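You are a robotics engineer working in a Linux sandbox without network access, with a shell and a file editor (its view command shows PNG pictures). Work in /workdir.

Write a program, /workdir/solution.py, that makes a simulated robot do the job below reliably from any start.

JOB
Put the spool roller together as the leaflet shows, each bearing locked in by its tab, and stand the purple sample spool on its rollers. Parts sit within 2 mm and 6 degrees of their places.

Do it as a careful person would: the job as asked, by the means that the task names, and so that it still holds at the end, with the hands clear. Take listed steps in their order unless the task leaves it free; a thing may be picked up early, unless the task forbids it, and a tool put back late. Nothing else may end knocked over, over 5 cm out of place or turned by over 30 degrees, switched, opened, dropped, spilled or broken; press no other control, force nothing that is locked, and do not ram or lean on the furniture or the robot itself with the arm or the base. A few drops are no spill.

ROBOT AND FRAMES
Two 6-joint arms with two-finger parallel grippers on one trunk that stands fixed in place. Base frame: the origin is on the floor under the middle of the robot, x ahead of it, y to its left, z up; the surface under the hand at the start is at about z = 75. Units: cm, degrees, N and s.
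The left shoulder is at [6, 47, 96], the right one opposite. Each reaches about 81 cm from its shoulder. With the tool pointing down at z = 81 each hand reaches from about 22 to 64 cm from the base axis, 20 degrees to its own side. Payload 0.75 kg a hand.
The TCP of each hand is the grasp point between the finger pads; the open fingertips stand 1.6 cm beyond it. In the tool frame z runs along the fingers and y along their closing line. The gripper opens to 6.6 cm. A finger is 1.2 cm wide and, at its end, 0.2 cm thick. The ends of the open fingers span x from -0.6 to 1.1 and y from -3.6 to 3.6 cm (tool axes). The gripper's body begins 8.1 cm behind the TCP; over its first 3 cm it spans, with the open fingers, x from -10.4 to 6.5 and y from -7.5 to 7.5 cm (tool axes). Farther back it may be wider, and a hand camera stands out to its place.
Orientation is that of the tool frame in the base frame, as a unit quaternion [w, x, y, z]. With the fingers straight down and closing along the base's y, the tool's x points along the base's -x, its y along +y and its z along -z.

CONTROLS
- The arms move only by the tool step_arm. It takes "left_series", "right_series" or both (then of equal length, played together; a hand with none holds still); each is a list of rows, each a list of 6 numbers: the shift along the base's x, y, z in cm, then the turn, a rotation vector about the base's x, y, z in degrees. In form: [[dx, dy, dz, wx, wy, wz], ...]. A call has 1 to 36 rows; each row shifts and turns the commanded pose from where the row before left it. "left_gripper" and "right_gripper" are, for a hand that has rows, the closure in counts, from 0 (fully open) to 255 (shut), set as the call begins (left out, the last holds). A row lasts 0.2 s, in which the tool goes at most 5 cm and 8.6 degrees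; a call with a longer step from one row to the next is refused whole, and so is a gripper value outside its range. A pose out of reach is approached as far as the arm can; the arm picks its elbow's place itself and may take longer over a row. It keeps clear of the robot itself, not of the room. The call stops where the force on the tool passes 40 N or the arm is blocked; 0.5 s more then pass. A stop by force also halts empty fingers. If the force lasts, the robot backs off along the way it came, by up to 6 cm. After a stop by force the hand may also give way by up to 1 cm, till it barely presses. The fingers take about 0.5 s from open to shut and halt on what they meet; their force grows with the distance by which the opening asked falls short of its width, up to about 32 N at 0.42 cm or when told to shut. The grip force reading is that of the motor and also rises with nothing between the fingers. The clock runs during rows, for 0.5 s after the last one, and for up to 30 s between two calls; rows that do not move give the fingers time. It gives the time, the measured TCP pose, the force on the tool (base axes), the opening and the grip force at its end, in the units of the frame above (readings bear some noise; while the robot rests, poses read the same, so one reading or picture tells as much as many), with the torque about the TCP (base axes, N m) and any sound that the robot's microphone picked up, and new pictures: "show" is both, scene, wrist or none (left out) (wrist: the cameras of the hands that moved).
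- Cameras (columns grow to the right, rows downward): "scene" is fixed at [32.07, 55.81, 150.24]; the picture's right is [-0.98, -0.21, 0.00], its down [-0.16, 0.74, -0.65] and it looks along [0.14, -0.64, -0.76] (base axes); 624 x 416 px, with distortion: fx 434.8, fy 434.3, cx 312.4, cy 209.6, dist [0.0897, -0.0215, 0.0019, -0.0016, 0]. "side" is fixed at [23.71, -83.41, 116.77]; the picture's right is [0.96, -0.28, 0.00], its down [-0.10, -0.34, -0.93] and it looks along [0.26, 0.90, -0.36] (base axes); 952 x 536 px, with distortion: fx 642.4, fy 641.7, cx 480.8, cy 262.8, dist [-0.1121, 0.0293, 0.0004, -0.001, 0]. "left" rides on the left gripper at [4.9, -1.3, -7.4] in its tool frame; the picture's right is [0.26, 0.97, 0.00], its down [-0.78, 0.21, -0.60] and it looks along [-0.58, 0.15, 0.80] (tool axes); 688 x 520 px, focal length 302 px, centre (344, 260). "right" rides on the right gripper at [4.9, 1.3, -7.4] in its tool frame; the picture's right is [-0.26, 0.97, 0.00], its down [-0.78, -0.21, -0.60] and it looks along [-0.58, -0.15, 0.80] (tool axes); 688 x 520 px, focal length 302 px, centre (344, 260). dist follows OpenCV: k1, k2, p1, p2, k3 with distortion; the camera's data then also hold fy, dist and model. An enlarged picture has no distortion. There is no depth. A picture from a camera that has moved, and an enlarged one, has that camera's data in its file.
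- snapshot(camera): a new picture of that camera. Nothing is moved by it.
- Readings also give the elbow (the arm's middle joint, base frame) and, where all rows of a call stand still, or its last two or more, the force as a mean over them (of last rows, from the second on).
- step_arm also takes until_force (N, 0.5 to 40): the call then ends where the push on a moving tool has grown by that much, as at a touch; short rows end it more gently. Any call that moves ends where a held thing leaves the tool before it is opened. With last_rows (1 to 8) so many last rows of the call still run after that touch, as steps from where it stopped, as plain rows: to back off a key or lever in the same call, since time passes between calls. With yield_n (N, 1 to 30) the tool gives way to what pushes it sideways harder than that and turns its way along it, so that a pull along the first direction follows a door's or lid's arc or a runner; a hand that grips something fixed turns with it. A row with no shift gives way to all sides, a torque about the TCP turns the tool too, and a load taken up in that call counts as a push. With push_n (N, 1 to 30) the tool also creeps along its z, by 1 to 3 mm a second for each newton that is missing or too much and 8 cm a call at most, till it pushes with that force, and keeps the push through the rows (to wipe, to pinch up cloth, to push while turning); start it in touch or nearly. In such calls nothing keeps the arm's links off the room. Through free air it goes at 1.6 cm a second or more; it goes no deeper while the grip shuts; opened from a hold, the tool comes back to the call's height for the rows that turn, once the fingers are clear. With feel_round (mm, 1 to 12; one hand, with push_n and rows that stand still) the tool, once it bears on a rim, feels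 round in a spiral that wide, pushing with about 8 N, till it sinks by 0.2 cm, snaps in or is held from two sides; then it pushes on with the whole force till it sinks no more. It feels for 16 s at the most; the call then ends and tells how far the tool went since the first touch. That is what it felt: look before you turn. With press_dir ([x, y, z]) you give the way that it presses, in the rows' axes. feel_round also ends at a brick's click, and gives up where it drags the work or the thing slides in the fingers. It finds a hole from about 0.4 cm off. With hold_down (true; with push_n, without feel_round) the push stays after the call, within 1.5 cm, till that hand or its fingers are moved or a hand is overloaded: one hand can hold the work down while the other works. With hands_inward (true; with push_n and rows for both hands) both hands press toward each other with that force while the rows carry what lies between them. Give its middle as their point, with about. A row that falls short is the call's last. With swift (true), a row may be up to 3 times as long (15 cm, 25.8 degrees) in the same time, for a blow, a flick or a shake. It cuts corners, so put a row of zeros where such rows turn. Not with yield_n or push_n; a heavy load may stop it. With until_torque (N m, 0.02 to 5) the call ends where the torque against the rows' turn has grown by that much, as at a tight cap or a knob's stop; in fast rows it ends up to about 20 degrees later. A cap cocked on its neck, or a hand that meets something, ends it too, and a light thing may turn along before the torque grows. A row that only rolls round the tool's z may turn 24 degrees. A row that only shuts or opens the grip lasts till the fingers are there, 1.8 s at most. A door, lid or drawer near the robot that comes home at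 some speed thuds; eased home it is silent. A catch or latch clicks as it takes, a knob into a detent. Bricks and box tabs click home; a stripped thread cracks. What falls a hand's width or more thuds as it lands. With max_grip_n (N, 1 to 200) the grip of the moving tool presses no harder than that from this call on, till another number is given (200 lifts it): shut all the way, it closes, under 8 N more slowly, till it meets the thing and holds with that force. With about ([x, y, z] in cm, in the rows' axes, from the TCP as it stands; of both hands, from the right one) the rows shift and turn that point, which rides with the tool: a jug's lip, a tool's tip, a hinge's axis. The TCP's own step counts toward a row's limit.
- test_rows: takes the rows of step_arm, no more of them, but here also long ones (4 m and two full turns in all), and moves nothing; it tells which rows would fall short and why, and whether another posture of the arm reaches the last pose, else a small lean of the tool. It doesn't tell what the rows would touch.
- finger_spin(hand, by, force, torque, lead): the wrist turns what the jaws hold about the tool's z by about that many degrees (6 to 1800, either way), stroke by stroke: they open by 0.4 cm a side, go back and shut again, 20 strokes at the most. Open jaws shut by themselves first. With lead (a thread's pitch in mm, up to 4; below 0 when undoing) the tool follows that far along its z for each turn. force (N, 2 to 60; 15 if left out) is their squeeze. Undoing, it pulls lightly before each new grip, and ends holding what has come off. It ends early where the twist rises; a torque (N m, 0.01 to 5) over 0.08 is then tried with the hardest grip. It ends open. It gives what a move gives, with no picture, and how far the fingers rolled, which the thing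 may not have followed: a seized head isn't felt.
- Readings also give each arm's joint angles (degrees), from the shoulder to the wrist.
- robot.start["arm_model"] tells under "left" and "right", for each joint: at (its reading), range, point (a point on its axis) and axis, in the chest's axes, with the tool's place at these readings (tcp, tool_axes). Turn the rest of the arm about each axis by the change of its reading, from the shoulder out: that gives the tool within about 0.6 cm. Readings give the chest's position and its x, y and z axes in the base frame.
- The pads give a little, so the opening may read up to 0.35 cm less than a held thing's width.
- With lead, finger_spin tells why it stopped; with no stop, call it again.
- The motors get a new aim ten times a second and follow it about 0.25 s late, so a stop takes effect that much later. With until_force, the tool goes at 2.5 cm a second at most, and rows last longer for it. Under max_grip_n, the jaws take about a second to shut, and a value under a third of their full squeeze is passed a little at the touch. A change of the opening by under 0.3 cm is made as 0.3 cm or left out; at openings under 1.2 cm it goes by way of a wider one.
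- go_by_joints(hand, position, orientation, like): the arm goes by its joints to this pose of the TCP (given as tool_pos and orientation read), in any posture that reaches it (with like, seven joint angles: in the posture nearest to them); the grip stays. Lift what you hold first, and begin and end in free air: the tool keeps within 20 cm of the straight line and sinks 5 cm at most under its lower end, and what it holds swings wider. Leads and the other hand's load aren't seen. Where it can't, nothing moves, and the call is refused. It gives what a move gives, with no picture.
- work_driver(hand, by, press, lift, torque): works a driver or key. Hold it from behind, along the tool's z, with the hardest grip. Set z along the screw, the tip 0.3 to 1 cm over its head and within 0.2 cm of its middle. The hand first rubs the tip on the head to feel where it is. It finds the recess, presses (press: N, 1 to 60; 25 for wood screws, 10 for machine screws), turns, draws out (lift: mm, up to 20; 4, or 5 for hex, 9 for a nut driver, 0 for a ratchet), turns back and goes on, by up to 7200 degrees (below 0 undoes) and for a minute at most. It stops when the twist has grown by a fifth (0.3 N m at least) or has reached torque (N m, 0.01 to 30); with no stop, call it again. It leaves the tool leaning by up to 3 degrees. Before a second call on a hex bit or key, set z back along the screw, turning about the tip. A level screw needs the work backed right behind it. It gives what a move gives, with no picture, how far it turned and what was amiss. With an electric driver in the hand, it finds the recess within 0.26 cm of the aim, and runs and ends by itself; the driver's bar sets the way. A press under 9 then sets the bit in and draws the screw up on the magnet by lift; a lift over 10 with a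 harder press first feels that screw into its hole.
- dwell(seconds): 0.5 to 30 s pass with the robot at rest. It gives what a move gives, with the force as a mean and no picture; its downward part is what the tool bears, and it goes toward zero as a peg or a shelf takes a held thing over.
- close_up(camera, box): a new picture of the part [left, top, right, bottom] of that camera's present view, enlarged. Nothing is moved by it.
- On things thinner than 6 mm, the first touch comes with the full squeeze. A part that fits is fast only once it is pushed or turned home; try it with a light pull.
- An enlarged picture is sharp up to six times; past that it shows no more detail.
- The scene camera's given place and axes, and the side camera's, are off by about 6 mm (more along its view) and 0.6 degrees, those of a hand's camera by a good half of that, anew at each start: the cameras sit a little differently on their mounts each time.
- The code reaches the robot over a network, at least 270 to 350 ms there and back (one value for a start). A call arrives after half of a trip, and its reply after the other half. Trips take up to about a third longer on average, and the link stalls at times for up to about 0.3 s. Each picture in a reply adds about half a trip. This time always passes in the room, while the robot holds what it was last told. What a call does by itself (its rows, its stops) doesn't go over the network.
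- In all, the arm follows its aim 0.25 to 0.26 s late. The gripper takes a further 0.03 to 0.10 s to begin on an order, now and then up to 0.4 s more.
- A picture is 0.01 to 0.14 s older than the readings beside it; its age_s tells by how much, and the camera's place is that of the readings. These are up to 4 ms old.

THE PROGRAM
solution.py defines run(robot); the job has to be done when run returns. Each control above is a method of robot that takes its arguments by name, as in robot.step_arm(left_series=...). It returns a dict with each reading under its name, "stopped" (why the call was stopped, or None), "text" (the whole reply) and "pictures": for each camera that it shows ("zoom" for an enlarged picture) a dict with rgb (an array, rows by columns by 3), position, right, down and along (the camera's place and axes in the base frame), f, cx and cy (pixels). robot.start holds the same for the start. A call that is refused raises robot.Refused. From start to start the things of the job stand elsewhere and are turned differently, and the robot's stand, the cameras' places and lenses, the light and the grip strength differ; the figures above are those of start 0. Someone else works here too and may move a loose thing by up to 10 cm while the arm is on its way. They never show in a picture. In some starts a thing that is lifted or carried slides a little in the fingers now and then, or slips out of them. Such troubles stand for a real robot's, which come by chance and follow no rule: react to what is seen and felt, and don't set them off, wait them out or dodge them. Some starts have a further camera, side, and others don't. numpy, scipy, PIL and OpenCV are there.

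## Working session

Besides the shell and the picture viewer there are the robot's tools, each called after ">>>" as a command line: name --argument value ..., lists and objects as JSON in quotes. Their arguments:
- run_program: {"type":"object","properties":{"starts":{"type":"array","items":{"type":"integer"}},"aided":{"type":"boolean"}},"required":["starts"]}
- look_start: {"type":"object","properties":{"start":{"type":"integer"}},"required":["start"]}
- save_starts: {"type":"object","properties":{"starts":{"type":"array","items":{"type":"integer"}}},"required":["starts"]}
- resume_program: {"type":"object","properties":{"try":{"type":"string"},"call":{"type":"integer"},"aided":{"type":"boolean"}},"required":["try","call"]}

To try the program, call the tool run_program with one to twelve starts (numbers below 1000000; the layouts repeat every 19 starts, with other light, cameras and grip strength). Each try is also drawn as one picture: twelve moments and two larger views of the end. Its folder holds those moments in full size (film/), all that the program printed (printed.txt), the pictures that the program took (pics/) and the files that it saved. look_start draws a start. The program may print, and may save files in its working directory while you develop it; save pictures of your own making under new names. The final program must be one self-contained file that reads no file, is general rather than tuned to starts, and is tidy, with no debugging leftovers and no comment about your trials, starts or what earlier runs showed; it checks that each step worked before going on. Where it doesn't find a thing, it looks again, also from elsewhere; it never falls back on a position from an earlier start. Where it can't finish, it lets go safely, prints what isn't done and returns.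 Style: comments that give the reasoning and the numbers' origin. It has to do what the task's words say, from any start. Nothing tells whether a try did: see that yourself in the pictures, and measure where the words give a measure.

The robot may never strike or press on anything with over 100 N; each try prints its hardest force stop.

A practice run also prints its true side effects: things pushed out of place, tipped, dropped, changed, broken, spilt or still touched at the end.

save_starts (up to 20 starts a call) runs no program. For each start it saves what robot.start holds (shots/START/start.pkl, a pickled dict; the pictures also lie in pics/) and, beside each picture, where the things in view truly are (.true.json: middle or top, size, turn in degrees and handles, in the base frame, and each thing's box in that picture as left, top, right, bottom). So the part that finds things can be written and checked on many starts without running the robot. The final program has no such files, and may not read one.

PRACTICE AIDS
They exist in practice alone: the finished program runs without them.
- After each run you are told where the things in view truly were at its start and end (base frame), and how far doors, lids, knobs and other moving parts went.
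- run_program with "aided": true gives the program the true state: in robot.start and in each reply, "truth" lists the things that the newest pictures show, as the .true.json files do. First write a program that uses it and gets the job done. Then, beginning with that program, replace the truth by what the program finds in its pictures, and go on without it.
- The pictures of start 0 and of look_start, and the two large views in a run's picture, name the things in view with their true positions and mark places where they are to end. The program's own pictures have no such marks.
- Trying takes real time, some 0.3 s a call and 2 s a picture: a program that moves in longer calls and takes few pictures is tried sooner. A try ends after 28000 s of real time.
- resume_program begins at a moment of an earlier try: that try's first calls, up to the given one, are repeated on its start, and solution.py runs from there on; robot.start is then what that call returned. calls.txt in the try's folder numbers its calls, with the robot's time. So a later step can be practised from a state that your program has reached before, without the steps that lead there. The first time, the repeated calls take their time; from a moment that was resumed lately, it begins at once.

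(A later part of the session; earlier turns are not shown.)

```bash
cd /workdir/dev; cat src/70_cell.py
```

```text
# ------------------------------------------------------------------------------ Looking and finding

class Failed(Exception):
    """A step did not work."""


class Bench:
    """Both arms and what is known of the things on the bench: moving, looking and finding."""

    def __init__(self, robot):
        self.robot = robot
        self.arms = self.left, self.right = Arm(robot, 'left'), Arm(robot, 'right')
        self.things, self.trays, self.walls = [], [], [(TRUNK, np.eye(4))]

    def all(self, kind):
        return [thing for thing in self.things if thing.kind is kind]

    def other(self, arm):
        return self.right if arm is self.left else self.left

    def bodies(self, *without):
        """All obstacles as (shape, pose), but for these things and those in the hands."""
        skip = [*without] + [arm.held for arm in self.arms]
        fixtures = [(shape, tray @ T) for tray, members in zip(self.trays, FIXTURES) for shape, T in members]
        return [(t.shape, t.T) for t in self.things if t not in skip] + fixtures + self.walls

    def floor(self, point, kind):
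        """The height of what lies under such a part at a point: the base, a tray, or else the bench."""
        if kind is not BASE and any(np.abs(carry(inv(base.T), point)[:2]).max() < 6.5 for base in self.all(BASE)):
            return TABLE + BASE_TOP
        inside = [np.abs(carry(inv(tray), point)[:2] - (0, TRAY_Y)) < (10, 16.5) for tray in self.trays]
        return TRAY_FLOOR if not self.trays or np.all(inside, axis=1).any() else TABLE

    def front(self):
        """The trays' near edge; the bench ends 2 cm before it."""
        return min([tray[0, 3] for tray in self.trays] or [23]) - 10.2

    def travel(self, arm, goal, alone=True):
        """Go up, across by the joints and down to goal, no higher than clearance needs; an empty hand opens."""
        other = self.other(arm)
        # Hands that are 45 cm apart can't meet with their bodies or forearms.
        if alone and norm(other.tool[:2, 3] - goal[:2, 3]) < 45:
            self.park(other)
        start, others = arm.tool, self.bodies() + other.body(other.tool, other.gap)
        gap, ways = arm.gap if arm.held else OPEN, []
        for height in min(start[2, 3], goal[2, 3]) + np.array([0, 2, 4, 7, 10, 14, 19, 25]):
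            high_start, high_goal = (shifted(T, UP * max(0, height - T[2, 3])) for T in (start, goal))
            a, b = arm.joints_for(high_start), arm.joints_for(high_goal)
            n = math.ceil(max(np.abs(b - a).max() / 8, norm(high_goal[:3, 3] - high_start[:3, 3]) / 2, 1))
            path = arm.line(high_start) if high_start[2, 3] > start[2, 3] else []
            path += [a + (b - a) * (i + 1) / n for i in range(n)]
            path += arm.line(goal, high_goal) if high_goal[2, 3] > goal[2, 3] else []
            short = 0.0
            for T in map(arm.tool_at, path):
                # The arm trails its aim by a good centimetre at speed; near the ends it is slow.
                wanted = min(1.5, 0.3 * norm(T[:3, 3] - start[:3, 3]), 0.3 * norm(T[:3, 3] - goal[:3, 3]))
                short += wanted - clearance(arm.body(T, gap), others, wanted) if wanted > 0.1 else 0
            ways.append((short, path))
            if short < 0.01:
                break
        path = min(ways, key=lambda way: way[0])[1]
        # A row may be 5 cm long; a load goes more gently.
        arm.follow(path, 3.0 if arm.held else 4.0, rest=3, gap=None if arm.held else OPEN)

    def park(self, arm):
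        """Take a hand to its own side, high over the bench and clear of all that the other one does."""
        goal = pose(DOWN, (27, 36 * arm.side, 103))
        if norm(arm.tool[:3, 3] - goal[:3, 3]) > 3:
            self.travel(arm, goal, alone=False)

    def view(self, arm, target, way, distance):
        """Bring the camera to about that way and distance from target; gives False if the arm can't."""
        # The target is to show 6 cm beyond the TCP, where the fingers hide nothing.
        eye = arm.mount[:3, 3]
        line = unit(np.array([PAD_X, 0, 6.0]) - eye)
        poses = []
        for yaw, pitch, roll in itertools.product(range(-180, 180, 20), range(-30, 51, 10), (-25, 0, 25)):
            R = rot((0, 0, yaw)) @ rot((0, -pitch, 0)) @ rot((roll, 0, 0)) @ DOWN
            T = pose(R, target - R @ (eye + line * distance))
            off = angle(-R @ line, way)
            if off < 35 and T[2, 3] > TABLE + 10:
                poses.append((off + 0.1 * abs(roll) + 0.04 * np.abs(arm.joints_for(T) - arm.q).max(), T))
        others = self.bodies()
        for _, T in sorted(poses, key=lambda p: p[0]):
            if arm.room(T) > 2 and clearance(arm.body(T, OPEN), others, 3) >= 3:
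                self.travel(arm, T)
                return True
        return False

    def blockers(self, arm, picture, *without):
        """What may hide a thing from this arm's camera."""
        other = self.other(arm)
        return picture.fingers + self.bodies(*without) + other.body(other.tool, other.gap)

    def rested(self, kind, picture, fit, others):
        """A pose seen, made exact by the floor that the part rests on, unless it leans on something."""
        T, info, share = fit
        middle = carry(T, kind.shape.centre)
        resting = kind.settled(T, self.floor(middle, kind))
        fused, misfit = fuse(resting, spread([2, 2, 0.07, 1, 1, 20]), T, info)
        if misfit < 4:
            return fused
        # Distance is what a picture tells worst: try the pose on the floor that lies on the same sight line.
        low = carry(resting, kind.shape.centre)
        resting = shifted(resting, picture.on_level(picture.project(middle), low[2]) - low)
        fitted, _, fitting = picture.fit(kind.shape, resting, spread([0.3, 0.3, 0.003, 0.1, 0.1, 5]), others, 6, kind)
        as_good = (fitting > share - 0.08 and picture.shows(kind, fitted, fitting, others, 0.35)
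                   and not kind.overlaps(fitted, others))
        if as_good or (middle[2] < low[2] - 0.5 and share < 0.85):
            return fitted
        # It leans, then; but it does not reach under its floor.
        foot = min(carry(T, kind.shape.points), key=lambda point: point[2])
        sunk = max(0, self.floor(foot, kind) - foot[2])
        return shifted(T, picture.on_level(picture.project(middle), middle[2] + sunk) - middle)

    def look(self, arm, thing, reach, picture=None):
        """Find a loose thing again within reach of where it was, from where the arm is."""
        kind = thing.kind
        picture = picture or arm.picture(thing.centre, kind.shape.radius + 0.3 + reach)
        others = self.blockers(arm, picture, thing)
        guesses = [about(thing.centre, (0, 0, yaw)) @ T for yaw in (0, -10, 10)
                   for T in (thing.T, kind.settled(thing.T, self.floor(thing.centre, kind)))]
        T, _, share = fit = picture.match(kind, guesses, reach, others)
        if not picture.shows(kind, T, share, others, 0.35):
            return False
        thing.T = self.rested(kind, picture, fit, others)
        if kind is BASE and picture.right_way_round(T, others) < 0:
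            thing.T = thing.T @ FLIPS[1]
        return True

    def look_round(self, arm, thing):
        """Find a thing again, and its tray and neighbours, which the fingers have to pass."""
        picture = arm.picture(thing.centre, thing.shape.radius + 4)
        for i, (tray, members) in enumerate(zip(self.trays, FIXTURES)):
            # The trays are loose, and slip by up to 4 mm when a frame is drawn out of its holder.
            if norm(carry(tray, (0, TRAY_Y, 0)) - thing.centre) < 15:
                holders = joined(TAB, [member for member in members if member[0] is not TRAY])
                others = picture.fingers + [(t.shape, t.T) for t in self.things]
                T, info, share = picture.match(holders, [tray], 0.8, others, 1)
                if share > 0.6:
                    self.trays[i] = level(fuse(tray, spread([0.4, 0.4, 0.05, 0.3, 0.3, 1]), T, info)[0], TRAY_FLOOR)
        for near in self.things:
            gap = norm(near.centre - thing.centre) - thing.shape.radius - near.shape.radius
            if near is not thing and near.seat is None and gap < 2:
                self.look(arm, near, 0.8, picture)
        return self.look(arm, thing, 1.2)

    def vantage(self, arm, T, shape, U, enough, *without):
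        """T, or a pose beside it, from which the camera sees enough of a shape at U past fingers and load."""
        other, gap, seen = self.other(arm), arm.gap if arm.held else OPEN, []
        others = self.bodies() + other.body(other.tool, other.gap)
        for by in [(0, 0, 0)] + [(*p, r / 3) for r in (3, 6, 9) for p in polygon(0, r, 8)]:
            V = shifted(T, by)
            if not seen or (arm.room(V) > 0 and clearance(arm.body(V, gap), others, 0.7) >= 0.7):
                hiding = arm.fingers(V, gap) + arm.load(V) + self.bodies(*without)
                seen.append((View(V @ arm.mount).in_view(shape, U, hiding), V))
                if seen[-1][0] > enough:
                    break
        return max(seen, key=lambda s: s[0])[1]

    def recognise(self, arm, kind, poses, reach):
        """Take an enlarged picture of a likely place, and note the part if it is there."""
        picture = arm.picture(carry(poses[0], kind.shape.centre), kind.shape.radius + reach)
        others = self.blockers(arm, picture)
        T, _, share = fit = picture.match(kind, poses, reach, others)
        if kind is BASE and share > 0.6:
            # The base is all but square, and a search can't tell its sides apart.
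            T = picture.best_fit(kind, [T, T @ pose((0, 0, 90))], [LOOSE], others)[0]
            votes = picture.right_way_round(T, others)
            if not votes:
                return None
            T, _, share = fit = picture.best_fit(kind, [T @ FLIPS[votes < 0]], [LOOSE], others)
        if not picture.shows(kind, T, share, others, {BEARING: 0.55, SPOOL: 0.45}.get(kind, 0.65)):
            return None
        # The floor of the room can pass for a seal or a frame, but its colour does not end at the outline.
        spill = picture.spill(kind, T, others)
        if (kind is BEARING and spill > 0.28) or (kind is FRAME and spill > 0.2 and share < 0.85):
            return None
        T = self.rested(kind, picture, fit, others) if self.trays else T
        # A part that lines up with a known one of its kind is that one, seen again.
        beyond = 2 * carry(T, kind.inside) - picture.camera[:3, 3]
        if (picture.hidden(beyond, [(t.shape, t.T) for t in self.all(kind)]).mean() > 0.35
                or kind.overlaps(T, [(t.shape, t.T) for t in self.things])):
            return None
        self.things.append(Thing(kind, T))
        return self.things[-1]

    def scan(self, arm, target, kinds, radius, leaning):
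        """Look for the missing parts of these kinds in a picture round target; with leaning, also for such as lean."""
        picture = arm.picture(target, radius)
        hands = self.blockers(arm, picture, *self.things)
        for kind in self.missing(kinds):
            # The trays are found by the frames, which stand upright in their holders till they are taken.
            rests = kind.rests + kind.leanings * leaning if self.trays else kind.rests[:1]
            # The spool's colour may show at its rim alone; all others have theirs near the middle.
            reach = kind.shape.radius * (1 if kind is SPOOL else 0.6) + 0.4
            for pixel in picture.candidates(kind):
                floor = self.floor(picture.on_level(pixel, TABLE + BASE_TOP + kind.height / 2), kind)
                middle = picture.on_level(pixel, floor + kind.height / 2)
                # What leans on the assembly may show in front of it.
                known = [(t.shape, t.T) for t in self.things if not leaning or t.kind is kind or t.seat is None]
                # The floor of the room, in front of the bench, is reddish too.
                if (not self.missing([kind]) or (middle[0] < self.front() - 2 and kind is not SPOOL)
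                        or norm((middle - target)[:2]) > radius or picture.hidden(middle[None], known + hands)[0]):
                    continue
                others = self.blockers(arm, picture)
                T, _, share = picture.match(kind, picture.sighted(kind, middle, floor, rests), reach, others)
                # A hint is enough here, as the enlarged picture decides.
                if (share > 0.55 and picture.in_view(kind.shape, T, others) > 0.3
                        and picture.coloured(kind, T, others) > (0.1 if kind.painted else 0.45)):
                    poses = picture.sighted(kind, carry(T, kind.shape.centre), floor, rests)
                    self.recognise(arm, kind, [T] + poses, 0.3 * kind.shape.radius + 0.5)

    def missing(self, kinds=PARTS):
        """Those of the kinds of which fewer parts are known than the leaflet lists."""
        return [kind for kind in kinds if len(self.all(kind)) < PARTS[kind]]

    def hunt(self, kinds, targets, radius=13, distance=30, rounds=4):
        """Look at these places, from a new side in each round, till no part of these kinds is missing."""
        for turn, target in itertools.product(range(rounds), targets):
            if not self.missing(kinds):
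                break
            for arm in sorted(self.arms, key=lambda arm: (bool(arm.held), norm(target - arm.shoulder))):
                if self.view(arm, target, arm.sight(target, (-45, 135, 10, 80)[turn], 25), distance):
                    self.scan(arm, target, kinds, radius, leaning=turn > 0)
                    break
        return not self.missing(kinds)

    def find_again(self, thing):
        """Hunt for a thing that is not where it was: there first, then in wider and wider rings."""
        self.things.remove(thing)
        middle, known = np.r_[thing.centre[:2], TABLE + 1], list(self.things)
        # A picture covers 13 cm round its target, and someone may have moved the thing by 10.
        for radius, count, rounds in ((0, 1, 4), (9, 4, 2), (20, 8, 2)):
            targets = [np.maximum(middle + np.r_[p, 0], (self.front() + 4, -99, 0)) for p in polygon(0, radius, count)]
            if self.hunt([thing.kind], targets, rounds=rounds):
                found = min((t for t in self.things if t not in known), key=lambda t: norm(t.centre - middle))
                thing.T = found.T
                self.things[self.things.index(found)] = thing
                return
        raise Failed(f'a {thing.kind.name} is not to be found')

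    def calibrate(self):
        """Find the two frames, and from many views of them what each arm's readings are off by."""
        # Together these wide views cover all of the bench that the hands reach.
        places = ((42, 14), (42, -18), (50, 0), (34, 0), (42, 28), (42, -32))
        if not self.hunt([FRAME], [np.array([x, y, TABLE + 3.0]) for x, y in places], radius=22, distance=40):
            raise Failed('the two side frames are not to be found')
        frames = sorted(self.all(FRAME), key=lambda frame: -frame.centre[1])
        calibration, marks = Calibration(self.arms), {}
        # Views are (turn, tilt, distance). Eight with the hand turned and tilted in all ways fix an
        # arm's errors; two of the other arm's frame then put both arms into the same world.
        own = ((0, 30, 24), (50, 20, 19), (100, 40, 26), (75, 5, 22),
               (30, 50, 24), (-20, 10, 30), (-70, 25, 22), (-120, 10, 20))
        across = ((0, 35, 36), (-30, 40, 40))
        for arm, frame, views in ((self.left, frames[0], own), (self.right, frames[1], own),
                                  (self.right, frames[0], across), (self.left, frames[1], across)):
            good = 0
            for turn, tilt, distance in views * 2:
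                if good == len(views):
                    break
                if not self.view(arm, frame.centre, arm.sight(frame.centre, -turn, tilt), distance):
                    continue
                # Till two views are in, the hand's error of up to 6 degrees puts the frame 3 cm off.
                reach = 3.5 if good < 2 else 1.2
                picture = arm.picture(frame.centre, 5.3 + reach)
                turned = [about(frame.centre, (0, 0, yaw)) @ frame.T for yaw in (-10, -5, 0, 5, 10)]
                T, _, share = picture.match(FRAME, turned, reach, picture.fingers, 3)
                T, info, share = picture.fit(FRAME.shape, T, spread([1, 1, 1, 4, 4, 4]),
                                             picture.fingers + [(FRAME_HOLDER, T)], 5)
                if share < SURE:
                    before = frame.centre
                    self.find_again(frame)
                    # A frame that someone has moved is a new mark.
                    if norm(frame.centre - before) > (4 if good < 2 else 1):
                        marks.pop(frame, None)
                    continue
                if frame not in marks:
                    marks[frame] = calibration.add_mark(FRAME.settled(T, TRAY_FLOOR))
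                calibration.add_view(arm, marks[frame], picture.camera, T, info, spread([0.015] * 3 + [0.08] * 3))
                calibration.solve()
                for thing, mark in marks.items():
                    thing.T = calibration.marks[mark][0]
                good += 1
                if views is own and good in (6, 8):
                    self.view_fingers(arm, calibration, 3.0 if good == 6 else OPEN)
            if good < len(views) // 2:
                raise Failed(f'the {arm.name} camera has too few good views of a frame')
        self.trays = [level(frame.T, TRAY_FLOOR) for frame in frames]
        self.walls.append((CLUTTER, pose(at=(max(tray[0, 3] for tray in self.trays), 0, 0))))

    def view_fingers(self, arm, calibration, gap):
        """The fingertips in the picture tell where the camera sits on the hand."""
        if gap < OPEN:
            arm.grip(gap)
        picture = arm.picture(carry(arm.tool, (0.3, 0, 0.6)), max(2.4, 0.375 * gap + 1))
        T, info, share = picture.fit(fingertips_shape(arm.gap), arm.tool, spread([0.15] * 3 + [0.4] * 3), reach=12)
        if share > 0.8:
            # So small a shape tells its place well, but hardly its turn.
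            calibration.add_view(arm, None, picture.camera, T, info, spread([0.01, 0.01, 0.03, 0.4, 0.4, 0.4]))
            calibration.solve()

    def survey(self):
        """Find all parts that are missing: on the trays, and the base between them."""
        between = (self.trays[0][:3, 3] + self.trays[1][:3, 3]) / 2
        # Two pictures cover a tray. Only what is still missing then is sought from other sides, and farther off.
        for tray in self.trays[::-1]:
            self.hunt(PARTS, [carry(tray, (0, y, 1)) for y in (21, 9)], rounds=1)
        self.hunt([BASE], [between + (x, y, 1) for x, y in ((6, 0), (14, 0), (6, 7), (6, -7))], 18, 34)
        targets = [carry(tray, (0, y, 1)) for tray in self.trays[::-1] for y in (10, 22)]
        if not self.hunt(PARTS, targets):
            self.hunt(PARTS, [t + (x, 0, 0) for t in [between] + targets for x in (-9, 9)], rounds=2)
        if self.missing():
            raise Failed('not to be found: ' + ', '.join(kind.name for kind in self.missing()))
```

```bash
cd /workdir/runs; for s in 234 235 238 239 241 242 243; do echo "=== $s"; grep -v '^$' 055_start$s/printed.txt | cut -c1-170 | tail -14; done
```

```text
=== 234
=== 235
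=== 238
=== 239
=== 241
=== 242
=== 243
```

```bash
cd /workdir/runs; ls 055_start239 | head -20; for s in 239; do echo "=== $s"; sed 's/  */ /g; s/\[ /[/g' 055_start$s/log.txt | cut -c1-175 | tail -60; done
```

```text
calls.txt
cp_0.pkl
cp_101.pkl
cp_127.pkl
cp_164.pkl
cp_180.pkl
cp_198.pkl
cp_214.pkl
cp_231.pkl
film
film.png
log.txt
p001_rec_frame_y.jpg
p002_rec_frame_y.jpg
p003_rec_spool_y.jpg
p004_rec_tab_n.jpg
p005_rec_tab_y.jpg
p006_rec_tab_y.jpg
p007_rec_tab_n.jpg
p008_rec_roller_y.jpg
=== 239
 end_in 148
 glide 150 [-0.61 -0.05 1.76 -0.19 5.27 -0.12] F [0.9 0.4 0.4]
 glide 151 [-0.58 -0.01 1.03 -0.07 5.15 -0.04] F [-0.1 0.6 0.3]
 lean 152 [0.03 -0.08 0.81 0.16 4.9 -0.19] F [4.7 5.6 -2. ]
 lean 153 [0.33 -0.12 0.7 0.09 4.21 0.15] F [-0.5 -3. -0.8]
 lean 154 [0.43 -0.13 0.63 0.23 1.62 0.29] F [-3.8 -7.1 -0.2]
 lean 155 [0.43 -0.14 0.38 0.25 0.16 0.43] F [-3.6 -6.4 -0.3]
 seat 155
CHAOS drop 156 right frame [41.59 -0.31 77.92]
 shut 0.00
Trying again: chaos: the held thing left the tool
 recover 159 [(0.0, array([4.7 , 8.65, -2.97, 0.37, -0.69, 0.52]))]
 FIND AGAIN frame [41.86 0.04 78.8 ]
 recognise left frame YES [41.59 -0.35 77.96] sp 0.09 sh 0.93 vw 0.88 col 1.00 p030_rec_frame_y
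 scan left [41.86 0.04 76. ] t 381 cpu 42 []
 FOUND frame [41.63 -0.01 78.74] up [-0. 0. 1.] yaw 180
== CP 164 build_in frame t 381 cpu 42 pics 68
 look frame True [41.7 -0.31 78.81] [0.07 -0.3 0.06 -0.08 0.01 0.08] sp 0.19 sh 0.88 vw 0.90 col 0.98 p031_look_frame
 take 168 left frame cost 2.7 w 1.13 gap 2.33 lean 12 [41.7 -0.31 78.81]
 last look 0.93 p032_lastlook
 shut 0.00
Trying again: the fingers shut to the wrong width for the frame
 recover 179 [(2.3, array([0. , -0.03, 0.02, 0.2 , -0.02, 0.29]))]
== CP 180 build_in frame t 415 cpu 43 pics 71
 take_aim 180 left q [57.09 47.81 53.83 -8.42 71.41 -119.56] slack [0.2 -1.22 0.25 0.11 -0.27 -0.22] sag [-0.08 -0.37 0.53 0.16 -0.11 -0.19]
 look frame True [41.89 -0.31 78.81] [0.19 -0.01 0.01 0. -0.07 -0.06] sp 0.06 sh 0.88 vw 0.90 col 0.95 p033_look_frame
 take 184 left frame cost 4.0 w 1.13 gap 2.33 lean 0 [41.89 -0.31 78.81]
 last look 0.81 p034_lastlook
 shut 0.00
Trying again: the fingers shut to the wrong width for the frame
 recover 197 [(2.3, array([0.1 , 0.15, -0.21, -0.41, 0.36, -0.29]))]
== CP 198 build_in frame t 442 cpu 44 pics 74
 look frame True [41.43 -0.43 78.81] [-0.46 -0.11 -0. 0.21 0.21 0.11] sp 0.03 sh 0.96 vw 0.99 col 0.99 p035_look_frame
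 take 202 left frame cost 4.6 w 1.13 gap 2.33 lean 0 [41.43 -0.43 78.81]
 last look 0.97 p036_lastlook
Trying again: the fingers do not get round the frame
 recover 213 [(2.35, array([0.11, 0.12, 0.38, -0.3 , 0.25, -0.1 ]))]
== CP 214 build_in frame t 473 cpu 45 pics 77
 take_aim 214 left q [52.53 58.28 33.52 2.27 87.47 53.36] slack [-0.03 -0. -1.73 0.06 0.92 0.08] sag [0.03 -0.35 0.69 -0.02 -0.19 0.02]
 look frame True [41.2 -0.43 78.82] [-0.24 0. 0.01 -0.03 0.12 0.07] sp 0.09 sh 0.94 vw 0.98 col 0.98 p037_look_frame
 take 218 left frame cost 5.7 w 1.13 gap 2.33 lean 12 [41.2 -0.43 78.82]
 last look 0.99 p038_lastlook
 shut 0.00
Trying again: the fingers shut to the wrong width for the frame
Traceback (most recent call last):
 File "solution.py", line 2783, in finish
 try: f()
 ~^^
 File "solution.py", line 2639, in work
 self.recover(in_a_row)
 ~~~~~~~~~~~~^^^^^^^^^^
 File "solution.py", line 2829, in _r
 if b.robot.t>3900 or n>4: raise KeyboardInterrupt('dev abort')
 ^^^^^^^^^^^^^^^^^^^^^^^^^^^^^^^^^^^^
KeyboardInterrupt: dev abort

== CP 231 build_in frame t 497 cpu 47 pics 80
 recover 231 [(2.3, array([0.01, 0.06, -0.04, -0.14, -0.12, 0.13]))]
undone {'frame': 2, 'roller': 2, 'bearing': 4, 'tab': 4, 'guide': 1, 'spool': 1}
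END t 505 cpu 47 calls 233 pics 80 built 1
```

```bash
cd /workdir/runs; for s in 234 235; do echo "=== $s"; sed 's/  */ /g; s/\[ /[/g' 055_start$s/log.txt | cut -c1-165 | grep -E 'CHAOS|Trying|FOUND|FIND|SHOVE|shoved|undone|END|While' | tail -30; done
```

```text
=== 234
Trying again: the base is no longer there
 FIND AGAIN base [52.41 -3.78 75.65]
 FOUND base [62.08 -4.44 75.63] up [-0.01 0.01 1. ] yaw -92
 FIND AGAIN base [57.08 -4.13 75.63]
 FOUND base [56.74 -4.17 75.65] up [-0.04 0. 1. ] yaw -93
CHAOS drop 284 right roller [39.56 -3.51 79.94]
Trying again: chaos: the held thing left the tool
 FIND AGAIN roller [39.62 -3.45 77.6 ]
 FOUND roller [39.55 -3.55 78.92] up [-0. -0.02 1. ] yaw 0
CHAOS drop 775 left guide [36.66 -3.63 78.2 ]
Trying again: chaos: the held thing left the tool
 FIND AGAIN guide [36.57 -3.5 78.6 ]
 FOUND guide [36.78 -3.91 78.65] up [0.03 -0.07 1. ] yaw -179
Trying again: the guide has slid
CHAOS drop 894 right spool [42.42 -3.68 85.54]
CHAOS regripped 4.97
Trying again: chaos: regripped
Trying again: the spool does not show between the fingers
Trying again: the spool does not show between the fingers
Trying again: the hand presses on something
Trying again: the spool does not show between the fingers
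undone {'spool': 1}
END t 1950 cpu 175 calls 932 pics 225 built 14
=== 235
 FIND AGAIN roller [49.98 -0.45 77.6 ]
 FOUND roller [49.83 -0.59 77.61] up [-0. -0. 1.] yaw 91
 shoved [49.83 -0.59 77.61] up [-0. -0. 1.]
 SHOVE 759 roller [49.83 -0.59 77.61] up [-0. -0. 1.]
 FIND AGAIN roller [49.83 -0.59 77.61]
 FOUND roller [49.86 -0.57 77.61] up [-0. -0. 1.] yaw 91
 FIND AGAIN roller [49.86 -0.57 77.61]
 FOUND roller [49.93 -0.46 77.6 ] up [-0. 0. 1.] yaw 94
 shoved [49.93 -0.46 77.6 ] up [-0. 0. 1.]
 SHOVE 774 roller [49.93 -0.46 77.6 ] up [-0. 0. 1.]
 FIND AGAIN roller [49.93 -0.46 77.6 ]
 FOUND roller [49.93 -0.42 77.6 ] up [0. -0. 1.] yaw 94
 FIND AGAIN roller [49.93 -0.42 77.6 ]
 FOUND roller [50.14 -0.42 77.6 ] up [-0. -0. 1.] yaw 95
 shoved [50.14 -0.42 77.6 ] up [-0. -0. 1.]
 SHOVE 788 roller [50.14 -0.42 77.6 ] up [-0. -0. 1.]
 FIND AGAIN roller [50.14 -0.42 77.6 ]
 FOUND roller [50.14 -0.41 77.6 ] up [0. -0. 1.] yaw 95
 FIND AGAIN roller [50.14 -0.41 77.6 ]
 FOUND roller [49.86 -0.44 77.6 ] up [0. -0. 1.] yaw 94
 shoved [49.86 -0.44 77.6 ] up [0. -0. 1.]
 SHOVE 803 roller [49.86 -0.44 77.6 ] up [0. -0. 1.]
 FIND AGAIN roller [49.86 -0.44 77.6 ]
 FOUND roller [49.85 -0.4 77.6 ] up [-0. -0. 1.] yaw 94
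 FIND AGAIN roller [49.85 -0.4 77.6 ]
 FOUND roller [50.08 -0.29 77.6 ] up [0. -0. 1.] yaw 95
 shoved [50.08 -0.29 77.6 ] up [0. -0. 1.]
Trying again: the roller does not come to lie handily
undone {'roller': 2, 'bearing': 4, 'tab': 4, 'guide': 1, 'spool': 1}
END t 1950 cpu 275 calls 818 pics 230 built 3
```

```bash
cd /workdir/runs; for s in 238 241 242 243; do echo "=== $s"; sed 's/  */ /g; s/\[ /[/g' 055_start$s/log.txt | cut -c1-165 | grep -E 'CHAOS|Trying|FOUND|FIND|SHOVE|shoved|undone|END|While' | tail -34; done
```

```text
=== 238
Trying again: stopped in row 5 (right hand): the held thing left the tool; the commanded pose is now the measured one
 FIND AGAIN base [51.7 -8.43 75.65]
 FOUND base [52.65 -8.82 75.65] up [-0.03 0.02 1. ] yaw -106
CHAOS drop 240 right roller [40.21 -7.2 83.77]
Trying again: chaos: the held thing left the tool
 FIND AGAIN roller [40.18 -7.33 77.6 ]
 FOUND roller [40.43 -7.44 79.01] up [-0. -0.02 1. ] yaw 1
CHAOS drop 618 left tab [40.7 -2.22 83.19]
Trying again: chaos: the held thing left the tool
 FIND AGAIN tab [40.68 -2.27 78.1 ]
Trying again: a tab is not to be found
Trying again: not to be found: tab
Trying again: not to be found: tab
Trying again: not to be found: tab
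Trying again: not to be found: tab
Trying again: not to be found: tab
undone {'tab': 1, 'guide': 1, 'spool': 1}
END t 2552 cpu 190 calls 1172 pics 423 built 12
=== 241
CHAOS drop 182 right frame [43.33 -4.36 80.98]
Trying again: chaos: the held thing left the tool
 FIND AGAIN frame [43.36 -4.25 78.8 ]
 FOUND frame [43.52 -4.72 78.74] up [-0. -0. 1.] yaw -180
CHAOS drop 240 right roller [40.02 0.09 82.41]
Trying again: chaos: the held thing left the tool
 FIND AGAIN roller [39.92 0.19 77.6 ]
 FOUND roller [40.92 0.64 79.51] up [0.09 0.7 0.71] yaw -19
CHAOS drop 338 right bearing [40.54 -5.19 79.36]
Trying again: chaos: the held thing left the tool
 FIND AGAIN bearing [40.73 -5.1 77.4 ]
 FOUND bearing [39.07 2.36 77.19] up [0.11 0.84 0.54] yaw -8
CHAOS drop 425 right bearing [40.23 -5.07 81.31]
Trying again: chaos: the held thing left the tool
 FIND AGAIN bearing [40.28 -4.94 77.4 ]
 FOUND bearing [42.91 2.47 77.53] up [0. 0.5 0.87] yaw -10
Trying again: a bearing does not go home
Trying again: a bearing does not go home
Trying again: a bearing does not go home
Trying again: a bearing does not go home
Trying again: a bearing does not go home
undone {'bearing': 3, 'tab': 4, 'guide': 1, 'spool': 1}
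END t 1676 cpu 345 calls 776 pics 265 built 7
=== 242
CHAOS drop 188 right frame [46.88 -23.6 80.34]
Trying again: chaos: the held thing left the tool
 FIND AGAIN frame [47.13 -23.57 77.9 ]
 FOUND frame [47.02 -23.59 77.9 ] up [0. -0. 1.] yaw -179
CHAOS drop 276 left roller [45.51 -7.59 83.9 ]
Trying again: chaos: the held thing left the tool
 FIND AGAIN roller [45.5 -7.51 77.6 ]
 FOUND roller [45.76 -7.49 80.3 ] up [0. 0.4 0.92] yaw -180
CHAOS drop 726 left guide [37.24 -7.36 79.46]
Trying again: chaos: the held thing left the tool
 FIND AGAIN guide [37.37 -7.35 78.6 ]
 FOUND guide [37.34 -7.8 78.54] up [-0.01 0.01 1. ] yaw 0
Trying again: the guide has slid
Trying again: the guide does not go in
Trying again: the fingers shut to the wrong width for the guide
Trying again: the fingers shut to the wrong width for the guide
undone {'guide': 1, 'spool': 1}
END t 2110 cpu 168 calls 988 pics 228 built 13
=== 243
Trying again: the roller is no longer there
 FIND AGAIN roller [42.86 11.69 76.7 ]
 FOUND roller [43.5 18.46 76.7 ] up [0. 0. 1.] yaw 175
CHAOS drop 276 right bearing [30.81 -13.25 78.78]
Trying again: chaos: the held thing left the tool
 FIND AGAIN bearing [30.97 -13.15 77.4 ]
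Trying again: a bearing is not to be found
Trying again: a bearing does not go home
Trying again: a bearing does not go home
Trying again: a bearing does not go home
Trying again: a bearing does not go home
Trying again: a bearing does not go home
undone {'bearing': 3, 'tab': 4, 'guide': 1, 'spool': 1}
END t 2159 cpu 812 calls 994 pics 525 built 7
```

```bash
cd /workdir/runs; sed 's/  */ /g; s/\[ /[/g' 055_start241/log.txt | cut -c1-170 | awk '/CHAOS drop 338/{f=1} f' | grep -v -E '^ (glide|lean|push) ' | head -120
```

```text
CHAOS drop 338 right bearing [40.54 -5.19 79.36]
 shut 0.00
Trying again: chaos: the held thing left the tool
 recover 341 [(0.0, array([-15.6 , 1.6 , 1.24, 0.36, -0.48, -0.41]))]
 FIND AGAIN bearing [40.73 -5.1 77.4 ]
 recognise right bearing no [45.09 3.56 77. ] sp 0.66 sh 0.00 vw 0.04 col 0.00 p072_rec_bearing_n
 recognise right bearing no [41.77 2.72 76.93] sp 0.90 sh 0.73 vw 0.50 col 0.86 p073_rec_bearing_n
 recognise right bearing no [45.39 2.86 77.14] sp 0.83 sh 0.68 vw 0.39 col 1.00 p074_rec_bearing_n
 recognise right bearing no [42.25 0.68 77.17] sp 0.39 sh 0.68 vw 0.85 col 0.72 p075_rec_bearing_n
 recognise right bearing no [43.44 -5.7 77.31] sp 0.65 sh 0.69 vw 0.98 col 0.97 p076_rec_bearing_n
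 recognise right bearing no [42.23 0.51 77.46] sp 0.45 sh 0.69 vw 0.85 col 0.71 p077_rec_bearing_n
 recognise right bearing no [43.42 -5.68 77.26] sp 0.67 sh 0.67 vw 0.98 col 0.98 p078_rec_bearing_n
 recognise right bearing no [44.97 1.67 77.05] sp 0.68 sh 0.74 vw 0.73 col 0.73 p079_rec_bearing_n
 recognise right bearing no [45.42 1.83 77.3 ] sp 0.72 sh 0.65 vw 0.64 col 0.85 p080_rec_bearing_n
 recognise right bearing no [44.63 0.99 77.31] sp 0.43 sh 0.76 vw 0.96 col 0.85 p081_rec_bearing_n
 recognise right bearing no [42.03 -6.37 77.31] sp 0.36 sh 0.64 vw 0.91 col 0.43 p082_rec_bearing_n
 recognise right bearing no [49.31 3.77 77.26] sp 0.57 sh 0.62 vw 0.02 col 0.00 p083_rec_bearing_n
 recognise right bearing no [42.3 1. 76.73] sp 0.39 sh 0.67 vw 0.87 col 0.61 p084_rec_bearing_n
 recognise right bearing no [44.61 -0.02 77.1 ] sp 0.40 sh 0.61 vw 0.80 col 0.32 p085_rec_bearing_n
 recognise right bearing no [39.85 3.37 77.17] sp 0.85 sh 0.68 vw 0.11 col 0.00 p086_rec_bearing_n
 recognise right bearing no [42.19 0.65 77.5 ] sp 0.42 sh 0.67 vw 0.93 col 0.76 p087_rec_bearing_n
 recognise right bearing no [42.23 -0.49 76.98] sp 0.47 sh 0.63 vw 0.56 col 0.38 p088_rec_bearing_n
 recognise right bearing no [39.87 3.46 77.16] sp 0.80 sh 0.56 vw 0.09 col 0.00 p089_rec_bearing_n
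 recognise right bearing no [42.2 -0. 77.91] sp 0.46 sh 0.70 vw 0.80 col 0.68 p090_rec_bearing_n
 recognise right bearing no [39.7 3.35 77.13] sp 0.80 sh 0.65 vw 0.13 col 1.00 p091_rec_bearing_n
 scan right [40.88 -5.1 76. ] t 786 cpu 104 ['bearing']
 recognise right bearing no [43.2 -3.23 77.58] sp 0.72 sh 0.73 vw 0.02 col 0.00 p092_rec_bearing_n
 recognise right bearing no [42.63 -2.98 77.43] sp 0.48 sh 0.66 vw 0.61 col 0.86 p093_rec_bearing_n
 recognise right bearing no [42.64 -3.24 77.53] sp 0.84 sh 0.50 vw 0.03 col 0.00 p094_rec_bearing_n
 recognise right bearing no [39.15 -3.42 77.66] sp 0.38 sh 0.68 vw 0.34 col 0.93 p095_rec_bearing_n
 recognise right bearing no [38.66 4.14 77.28] sp 0.16 sh 0.64 vw 0.26 col 0.00 p096_rec_bearing_n
 recognise right bearing no [40.18 5.22 77.7 ] sp 0.17 sh 0.56 vw 0.48 col 0.65 p097_rec_bearing_n
 recognise right bearing no [39.15 -3.47 77.45] sp 0.43 sh 0.70 vw 0.27 col 0.99 p098_rec_bearing_n
 recognise right bearing no [42.96 -3.15 77.92] sp 0.75 sh 0.65 vw 0.02 col 0.00 p099_rec_bearing_n
 recognise right bearing no [40.79 4.66 77.45] sp 0.28 sh 0.37 vw 0.28 col 0.82 p100_rec_bearing_n
 recognise right bearing no [43.2 -3.23 77.6 ] sp 0.77 sh 0.60 vw 0.05 col 0.00 p101_rec_bearing_n
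 recognise right bearing no [46.02 4.59 77.36] sp 0.57 sh 0.55 vw 0.16 col 0.68 p102_rec_bearing_n
 recognise right bearing no [46.59 4.79 77.65] sp 0.69 sh 0.50 vw 0.23 col 0.51 p103_rec_bearing_n
 recognise right bearing no [39.1 -3.52 77.7 ] sp 0.35 sh 0.72 vw 0.33 col 0.90 p104_rec_bearing_n
 recognise right bearing no [44.08 -3.22 78.07] sp 0.66 sh 0.59 vw 0.31 col 0.00 p105_rec_bearing_n
 recognise right bearing no [43.07 -3.21 77.55] sp 0.77 sh 0.60 vw 0.03 col 0.00 p106_rec_bearing_n
 recognise right bearing no [38.84 4.09 77.22] sp 0.14 sh 0.58 vw 0.22 col 0.00 p107_rec_bearing_n
 recognise right bearing no [43.09 -3.21 77.6 ] sp 0.74 sh 0.60 vw 0.02 col 0.00 p108_rec_bearing_n
 recognise right bearing no [42.62 -2.96 77.3 ] sp 0.47 sh 0.71 vw 0.69 col 0.86 p109_rec_bearing_n
 recognise right bearing no [39.04 4.14 77.53] sp 0.27 sh 0.85 vw 0.13 col 0.00 p110_rec_bearing_n
 recognise right bearing no [39.09 -3.47 77.5 ] sp 0.29 sh 0.65 vw 0.34 col 0.89 p111_rec_bearing_n
 scan right [40.88 -5.1 76. ] t 828 cpu 147 ['bearing']
 recognise right bearing no [43.35 3.14 77.17] sp 0.84 sh 0.69 vw 0.42 col 1.00 p112_rec_bearing_n
 recognise right bearing no [43.43 3.19 77.54] sp 0.97 sh 0.68 vw 0.55 col 1.00 p113_rec_bearing_n
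 recognise right bearing no [42.87 2.82 77.6 ] sp 0.93 sh 0.68 vw 0.63 col 1.00 p114_rec_bearing_n
 recognise right bearing no [43.36 3.08 77.47] sp 0.92 sh 0.71 vw 0.43 col 1.00 p115_rec_bearing_n
 recognise right bearing no [39.08 2.88 77.55] sp 0.64 sh 0.57 vw 0.75 col 1.00 p116_rec_bearing_n
 recognise right bearing no [43.37 -4.7 77.07] sp 0.72 sh 0.77 vw 0.56 col 1.00 p117_rec_bearing_n
 recognise right bearing no [45.6 2.67 77.76] sp 0.93 sh 0.64 vw 0.52 col 0.91 p118_rec_bearing_n
 recognise right bearing no [43.66 -4.79 77.33] sp 0.70 sh 0.68 vw 0.56 col 1.00 p119_rec_bearing_n
 recognise right bearing no [45.35 3.02 77.68] sp 0.96 sh 0.71 vw 0.49 col 0.91 p120_rec_bearing_n
 recognise right bearing no [38.92 -3.82 77.6 ] sp 0.50 sh 0.61 vw 0.35 col 1.00 p121_rec_bearing_n
 recognise right bearing no [43.59 3.32 77.58] sp 0.97 sh 0.76 vw 0.48 col 1.00 p122_rec_bearing_n
 recognise right bearing no [43.54 -4.33 77.8 ] sp 0.86 sh 0.79 vw 0.44 col 1.00 p123_rec_bearing_n
 recognise right bearing no [43.39 -4.72 77.06] sp 0.80 sh 0.69 vw 0.49 col 0.97 p124_rec_bearing_n
 recognise right bearing no [43.24 -4.41 77.94] sp 0.90 sh 0.71 vw 0.46 col 1.00 p125_rec_bearing_n
 recognise right bearing no [39.06 2.94 77.66] sp 0.59 sh 0.63 vw 0.72 col 0.87 p126_rec_bearing_n
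 recognise right bearing no [43.43 -4.41 78.07] sp 0.88 sh 0.69 vw 0.50 col 1.00 p127_rec_bearing_n
 recognise right bearing no [45.98 -3.82 77.35] sp 0.73 sh 0.00 vw 0.07 col 0.00 p128_rec_bearing_n
 recognise right bearing no [43.15 -4.82 77.47] sp 0.77 sh 0.73 vw 0.72 col 0.88 p129_rec_bearing_n
 recognise right bearing no [39.06 2.81 77.72] sp 0.64 sh 0.60 vw 0.76 col 1.00 p130_rec_bearing_n
 recognise right bearing no [43.27 3.32 77.5 ] sp 0.97 sh 0.76 vw 0.51 col 1.00 p131_rec_bearing_n
 recognise right bearing no [42.21 -0.17 76.98] sp 0.23 sh 0.70 vw 0.54 col 0.32 p132_rec_bearing_n
 recognise right bearing no [39.06 2.93 77.67] sp 0.59 sh 0.67 vw 0.71 col 0.93 p133_rec_bearing_n
 recognise right bearing YES [39.14 3.07 77.34] sp 0.62 sh 0.58 vw 0.63 col 1.00 p134_rec_bearing_y
 scan right [40.88 -5.1 76. ] t 890 cpu 184 []
 FOUND bearing [39.07 2.36 77.19] up [0.11 0.84 0.54] yaw -8
== CP 412 build_in bearing t 890 cpu 184 pics 183
 look bearing True [48.32 -17.62 76.49] [-0.06 -0.03 -0. -0.06 -0.01 -0.55] sp 0.00 sh 0.58 vw 1.00 col 1.00 p135_look_bearing
 take 415 right bearing cost 4.0 w 2.20 gap 3.10 lean 25 [48.32 -17.62 76.49]
 last look 1.00 p136_lastlook
 shut 2.07
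 took gap 2.07 miss [0. 0.09 -0. -0.15 0. -0. ]
CHAOS drop 425 right bearing [40.23 -5.07 81.31]
 shut 0.00
Trying again: chaos: the held thing left the tool
 recover 428 [(0.0, array([-15.75, 5.98, -0.86, 3.88, 0.29, 8.63]))]
 FIND AGAIN bearing [40.28 -4.94 77.4 ]
 recognise right bearing no [44.63 0.98 77.3 ] sp 0.42 sh 0.70 vw 0.96 col 0.84 p137_rec_bearing_n
 recognise right bearing no [41.79 1.39 77.02] sp 0.69 sh 0.79 vw 0.72 col 0.86 p138_rec_bearing_n
 recognise right bearing no [42.23 0.43 77.33] sp 0.34 sh 0.66 vw 0.89 col 0.67 p139_rec_bearing_n
 recognise right bearing no [42.19 0.97 77.17] sp 0.47 sh 0.73 vw 0.91 col 0.76 p140_rec_bearing_n
 recognise right bearing no [44.82 1.13 78.22] sp 0.62 sh 0.69 vw 0.82 col 0.88 p141_rec_bearing_n
 recognise right bearing no [43.43 -5.63 77.28] sp 0.67 sh 0.61 vw 0.98 col 0.98 p142_rec_bearing_n
 recognise right bearing no [45.46 2.8 77.04] sp 0.82 sh 0.69 vw 0.37 col 1.00 p143_rec_bearing_n
 recognise right bearing no [42.25 0.56 77.09] sp 0.36 sh 0.63 vw 0.89 col 0.63 p144_rec_bearing_n
 recognise right bearing no [44.99 1.84 77.07] sp 0.71 sh 0.65 vw 0.69 col 0.82 p145_rec_bearing_n
 recognise right bearing no [42.19 0.6 77.05] sp 0.48 sh 0.69 vw 0.80 col 0.65 p146_rec_bearing_n
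 recognise right bearing no [42.22 1.98 76.75] sp 0.56 sh 0.72 vw 0.71 col 0.93 p147_rec_bearing_n
 recognise right bearing no [44.88 1.37 77.37] sp 0.51 sh 0.70 vw 0.82 col 0.73 p148_rec_bearing_n
 recognise right bearing no [42.22 0.58 77.08] sp 0.44 sh 0.71 vw 0.80 col 0.75 p149_rec_bearing_n
 scan right [40.88 -4.94 76. ] t 975 cpu 208 ['bearing']
 recognise right bearing no [39.04 -3.46 77.82] sp 0.33 sh 0.62 vw 0.39 col 0.91 p150_rec_bearing_n
 recognise right bearing no [39.11 -3.44 77.61] sp 0.39 sh 0.76 vw 0.33 col 0.95 p151_rec_bearing_n
 recognise right bearing no [40.64 -5.63 78.42] sp 0.16 sh 0.61 vw 0.49 col 0.99 p152_rec_bearing_n
 recognise right bearing no [42.52 -3.09 77.42] sp 0.72 sh 0.58 vw 0.39 col 0.94 p153_rec_bearing_n
 recognise right bearing no [44.95 -3.46 77.56] sp 0.63 sh 0.70 vw 0.28 col 0.98 p154_rec_bearing_n
 recognise right bearing YES [43.11 3.16 77.7 ] sp 0.24 sh 0.72 vw 0.63 col 0.48 p155_rec_bearing_y
 scan right [40.88 -4.94 76. ] t 1009 cpu 235 []
 FOUND bearing [42.91 2.47 77.53] up [0. 0.5 0.87] yaw -10
== CP 452 build_in bearing t 1009 cpu 235 pics 207
 look bearing True [47.16 19.56 76.49] [-0.01 -0.05 -0.01 -0. -0. 0.61] sp 0.00 sh 0.62 vw 0.96 col 1.00 p156_look_bearing
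 take 457 left bearing cost 4.1 w 2.20 gap 3.10 lean 25 [47.16 19.56 76.49]
 last look 1.00 p157_lastlook
 shut 2.07
 took gap 2.07 miss [0. 0.02 -0.04 0.21 0. 0. ]
 hold 468 True [-0.05 0. 0.02 -0.04 0.46 -0.1 ] raw [-0.09 0.01 0.09 -0.05 0.48 -0.1 ] lean 25 sp 0.37 sh 0.80 vw 0.89 col 1.00 p158_hold
 assembly 469 left True [0.02 -0.02 0.01 0.32 -0.1 -0.49] z 74.99 whole 0.86 sp 0.00 sh 0.91 vw 0.67 col 1.00 p159_asm
 cradle 469
 assembly 478 left True [-0.02 -0.03 0.02 -0.1 0.04 0.06] z 75.01 whole 0.86 sp 0.10 sh 0.93 vw 0.80 col 1.00 p160_asm
 sits 479 left bearing True [-0.02 0.12 0. -0.57 0. -0.05] out 1.56 sp 0.58 sh 0.87 vw 0.91 col 1.00 p161_sits
== CP 479 build_in bearing t 1097 cpu 242 pics 214
 look bearing True [42.22 19.59 76.49] [0.08 -0.07 -0. -0.01 0. 0.19] sp 0.00 sh 0.65 vw 0.97 col 1.00 p162_look_bearing
 take 482 left bearing cost 5.0 w 0.70 gap 1.60 lean 0 [42.22 19.59 76.49]
 last look 1.00 p163_lastlook
```

```bash
cd /workdir/runs; sed 's/  */ /g; s/\[ /[/g' 055_start242/log.txt | cut -c1-170 | awk '/CHAOS drop 726/{f=1} f' | grep -v -E '^ (glide|lean|push) ' | head -70
```

```text
CHAOS drop 726 left guide [37.24 -7.36 79.46]
 shut 0.00
Trying again: chaos: the held thing left the tool
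 recover 729 [(0.0, array([34.41, 8. , 5.72, 1.91, -0.23, -5.05]))]
 FIND AGAIN guide [37.37 -7.35 78.6 ]
 recognise right guide YES [37.24 -7.35 77.79] sp 0.00 sh 0.89 vw 0.79 col 0.70 p138_rec_guide_y
 scan right [40.37 -7.35 76. ] t 1588 cpu 135 []
 FOUND guide [37.34 -7.8 78.54] up [-0.01 0.01 1. ] yaw 0
== CP 734 build_in guide t 1588 cpu 135 pics 194
 look guide True [37.25 -7.08 78.9 ] [-0.23 0.54 0.37 -4.55 3.55 -0.82] sp 0.00 sh 0.82 vw 1.00 col 0.98 p139_look_guide
 take 738 right guide cost 1.8 w 1.00 gap 1.90 lean 6 [37.25 -7.08 78.9 ]
 last look 0.97 p140_lastlook
 shut 0.91
 took gap 0.91 miss [-0. -0.05 -0.03 0.19 -0. 0. ]
 hold 751 False [0.16 0.1 0.66 1.86 0.75 1.69] raw [0.16 0.1 0.66 1.86 0.75 1.69] lean 0 sp 0.00 sh 0.69 vw 0.75 col 0.95 p141_hold
 hold 753 True [0.01 0.05 -0.04 -0.59 -0.44 1.19] raw [0.03 0.05 -0.08 -0.59 -0.49 1.21] lean 2 sp 0.01 sh 0.68 vw 0.75 col 0.93 p142_hold
 assembly 755 right True [-0.04 -0.02 -0.01 -0.16 0.04 0.02] z 74.99 whole 0.86 sp 0.68 sh 0.98 vw 0.32 col 1.00 p143_asm
 straight_in 756
 press 764 [0.26 0.39 1.58 1.33 -1.08 0.02] F [1.2 1.4 8.5]
 press 770 [0.34 0.45 1.57 1.99 -1.39 -0.05] F [2.5 3. 8.7]
 press 774 [0.25 0.35 1.55 1.58 -1.16 -0.05] F [1. 1.3 7.3]
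 press 778 [0. 0.38 1.52 1.57 -0.83 -0.05] F [1.6 1.9 8.2]
 hold 780 False [-2.95 -0.43 -0.26 3.85 -37.13 -4.86] raw [0.12 0.17 -0.09 -2.63 -1.26 -0.99] lean 2 (np.float64(0.83), np.float64(1.01)) sp 0.08 sh 0.51 vw 0.79 col 0.16
Trying again: the guide has slid
 recover 780 [(0.91, array([-0.88, -0.7 , -2.23, -5.54, 3.77, -3.54]))]
== CP 781 build_in guide t 1682 cpu 142 pics 201
 hold 783 True [0. -0.03 0. 0.53 0.02 0.09] raw [0.01 -0.03 -0. 0.57 0.08 0.12] lean 37 sp 0.00 sh 0.77 vw 0.31 col 0.47 p145_hold
 assembly 785 right True [0.02 0.02 0.01 0.13 -0.04 -0.01] z 75.00 whole 0.91 sp 0.82 sh 0.86 vw 0.56 col 1.00 p146_asm
 straight_in 786
 press 790 [0.25 0.33 1.03 0.83 -0.47 0.19] F [-0.7 -1.3 8.6]
 press 794 [0.17 0.22 1.05 0.88 -0.04 -0.09] F [-1.2 -1.3 9.4]
 press 798 [0.24 0.38 1.04 1. -0.53 -0.16] F [-1.2 -2.2 10.7]
 press 802 [0. 0.43 1.06 0.7 -0.11 -0.38] F [0.4 -0.7 9.2]
 hold 804 True [-0.25 -0.03 -0.12 -0.38 -3.03 1. ] raw [-0.25 -0.04 -0.11 -0.39 -3.05 1.03] lean 37 sp 0.00 sh 0.83 vw 0.47 col 0.52 p147_hold
 assembly 806 right True [0.03 0.03 0. 0.02 0. -0.04] z 75.00 whole 0.93 sp 0.75 sh 0.91 vw 0.54 col 0.95 p148_asm
 press 811 [0.04 0.18 1. 0.96 -0.35 -0.05] F [0.3 0.5 7.5]
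 press 815 [0.19 0.15 0.96 0.66 -0.37 0.28] F [-1.9 -1.2 9.1]
 press 819 [0.3 0.3 1. 0.86 -0.34 -0.3 ] F [-0.3 -0.9 9.2]
 press 823 [0.09 0.31 1. 0.67 -0.05 -0.12] F [-0.9 -0.8 10.2]
 hold 825 True [-0.21 0.01 -0.16 0.1 -3.29 -0.46] raw [-0.22 0.01 -0.15 0.09 -3.31 -0.46] lean 40 sp 0.00 sh 0.78 vw 0.49 col 0.50 p149_hold
 assembly 827 right True [0.01 0.03 -0. 0.01 -0.01 -0.09] z 75.00 whole 0.90 sp 0.72 sh 0.89 vw 0.57 col 0.95 p150_asm
 press 834 [0.24 0.74 1.07 1.2 -0.57 -0.13] F [-1.3 0.3 8.6]
 press 838 [-0.03 0.38 1.03 0.95 -0.31 -0.12] F [0.4 1. 7.3]
 press 842 [0.03 0.2 1.02 0.94 -0.52 -0.03] F [-1.1 -0.2 9.3]
 press 848 [0.19 0.2 1.02 1.02 -0.08 -0.03] F [-1. -0.6 9.1]
 hold 850 True [-0.02 -0. 0.09 -0.63 1.68 0.91] raw [0. 0. 0.06 -0.64 1.73 0.96] lean 44 sp 0.00 sh 0.87 vw 0.51 col 0.50 p151_hold
 assembly 852 right True [0.01 -0.01 0. -0.01 0.02 -0.01] z 75.00 whole 0.92 sp 0.71 sh 0.84 vw 0.55 col 0.90 p152_asm
 press 859 [0.3 0.1 0.92 0.59 -0.18 0.07] F [-1.1 -0.4 8.7]
 press 865 [0.27 0.46 0.96 0.96 -0.44 -0.19] F [-0.5 0.4 9.8]
 press 869 [0.41 0.51 0.99 0.77 -0.31 -0.06] F [-0.5 0.3 9. ]
 press 873 [0.28 0.71 0.96 0.86 -0.53 0.29] F [-2. -1.5 9.7]
 hold 875 True [-0.14 0.08 -0.05 -1.46 -0.98 0.47] raw [-0.13 0.1 -0.06 -1.68 -0.97 0.37] lean 42 sp 0.00 sh 0.93 vw 0.26 col 0.56 p153_hold
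 assembly 877 right True [0. -0.01 -0. 0.01 0.01 -0.02] z 75.00 whole 0.92 sp 0.69 sh 0.91 vw 0.55 col 0.95 p154_asm
 press 882 [-0.14 0.52 0.91 0.7 -0.13 0.17] F [-0.2 -1.6 7.7]
 press 886 [-0.25 0.39 0.89 0.59 0.13 0.18] F [-2.1 -0.5 8.1]
 press 894 [-0.05 0.09 0.89 0.43 -0.02 -0.32] F [-2.8 -2.1 8. ]
 press 902 [0. 0.11 0.89 0.86 -0.07 0.02] F [-0.8 0.1 7.5]
 hold 904 True [-0.05 0.01 -0.04 -0.09 -0.16 -0.17] raw [-0.04 0.02 -0.05 -0.15 -0.14 -0.22] lean 43 sp 0.00 sh 0.94 vw 0.32 col 0.57 p155_hold
 assembly 906 right True [0. 0.01 0. -0.06 0.03 -0.08] z 75.00 whole 0.90 sp 0.63 sh 0.82 vw 0.49 col 1.00 p156_asm
 press 911 [0.26 0.04 0.86 0.69 -0.03 -0.26] F [-0.7 0.6 7.8]
 press 919 [0.29 0.22 0.82 0.67 -0.21 0.2 ] F [0.3 1.2 7.5]
Trying again: the guide does not go in
 recover 919 [(0.91, array([-0.88, 0.01, -0.38, -6.87, 47.47, -3.15]))]
 put_down 920 guide [47.06 -26.02 75.4 ]
 hold 923 False [-0.42 -0.23 -0.45 2.48 -8.31 1.8 ] raw [-0.08 -0.1 -0.02 0.36 0.14 1.3 ] lean 44 (np.float64(0.89), np.float64(1.16)) sp 0.44 sh 0.93 vw 0.51 col 0.86 p1
 hold 927 True [0.02 0.04 0.01 -0.36 0.46 -0.2 ] raw [0.03 0.04 -0.01 -0.36 0.47 -0.19] lean 33 sp 0.00 sh 0.92 vw 0.72 col 0.97 p158_hold
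 look guide True [44.58 -37.77 76.31] [0.05 0.13 0.03 1.55 0.21 0.24] sp 0.00 sh 0.98 vw 1.00 col 0.98 p159_look_guide
== CP 936 build_in guide t 1998 cpu 158 pics 216
 take_aim 936 right q [29.35 43.16 72.58 -19.87 90.31 148.93] slack [0.31 0.16 -0.74 0.05 0.26 -0.26] sag [0.02 0. -0.56 0.05 0.49 -0.05]
 look guide True [44.57 -37.8 76.27] [-0.01 -0.03 -0.04 -0.1 -0.04 -0.15] sp 0.00 sh 0.94 vw 0.91 col 0.93 p160_look_guide
```

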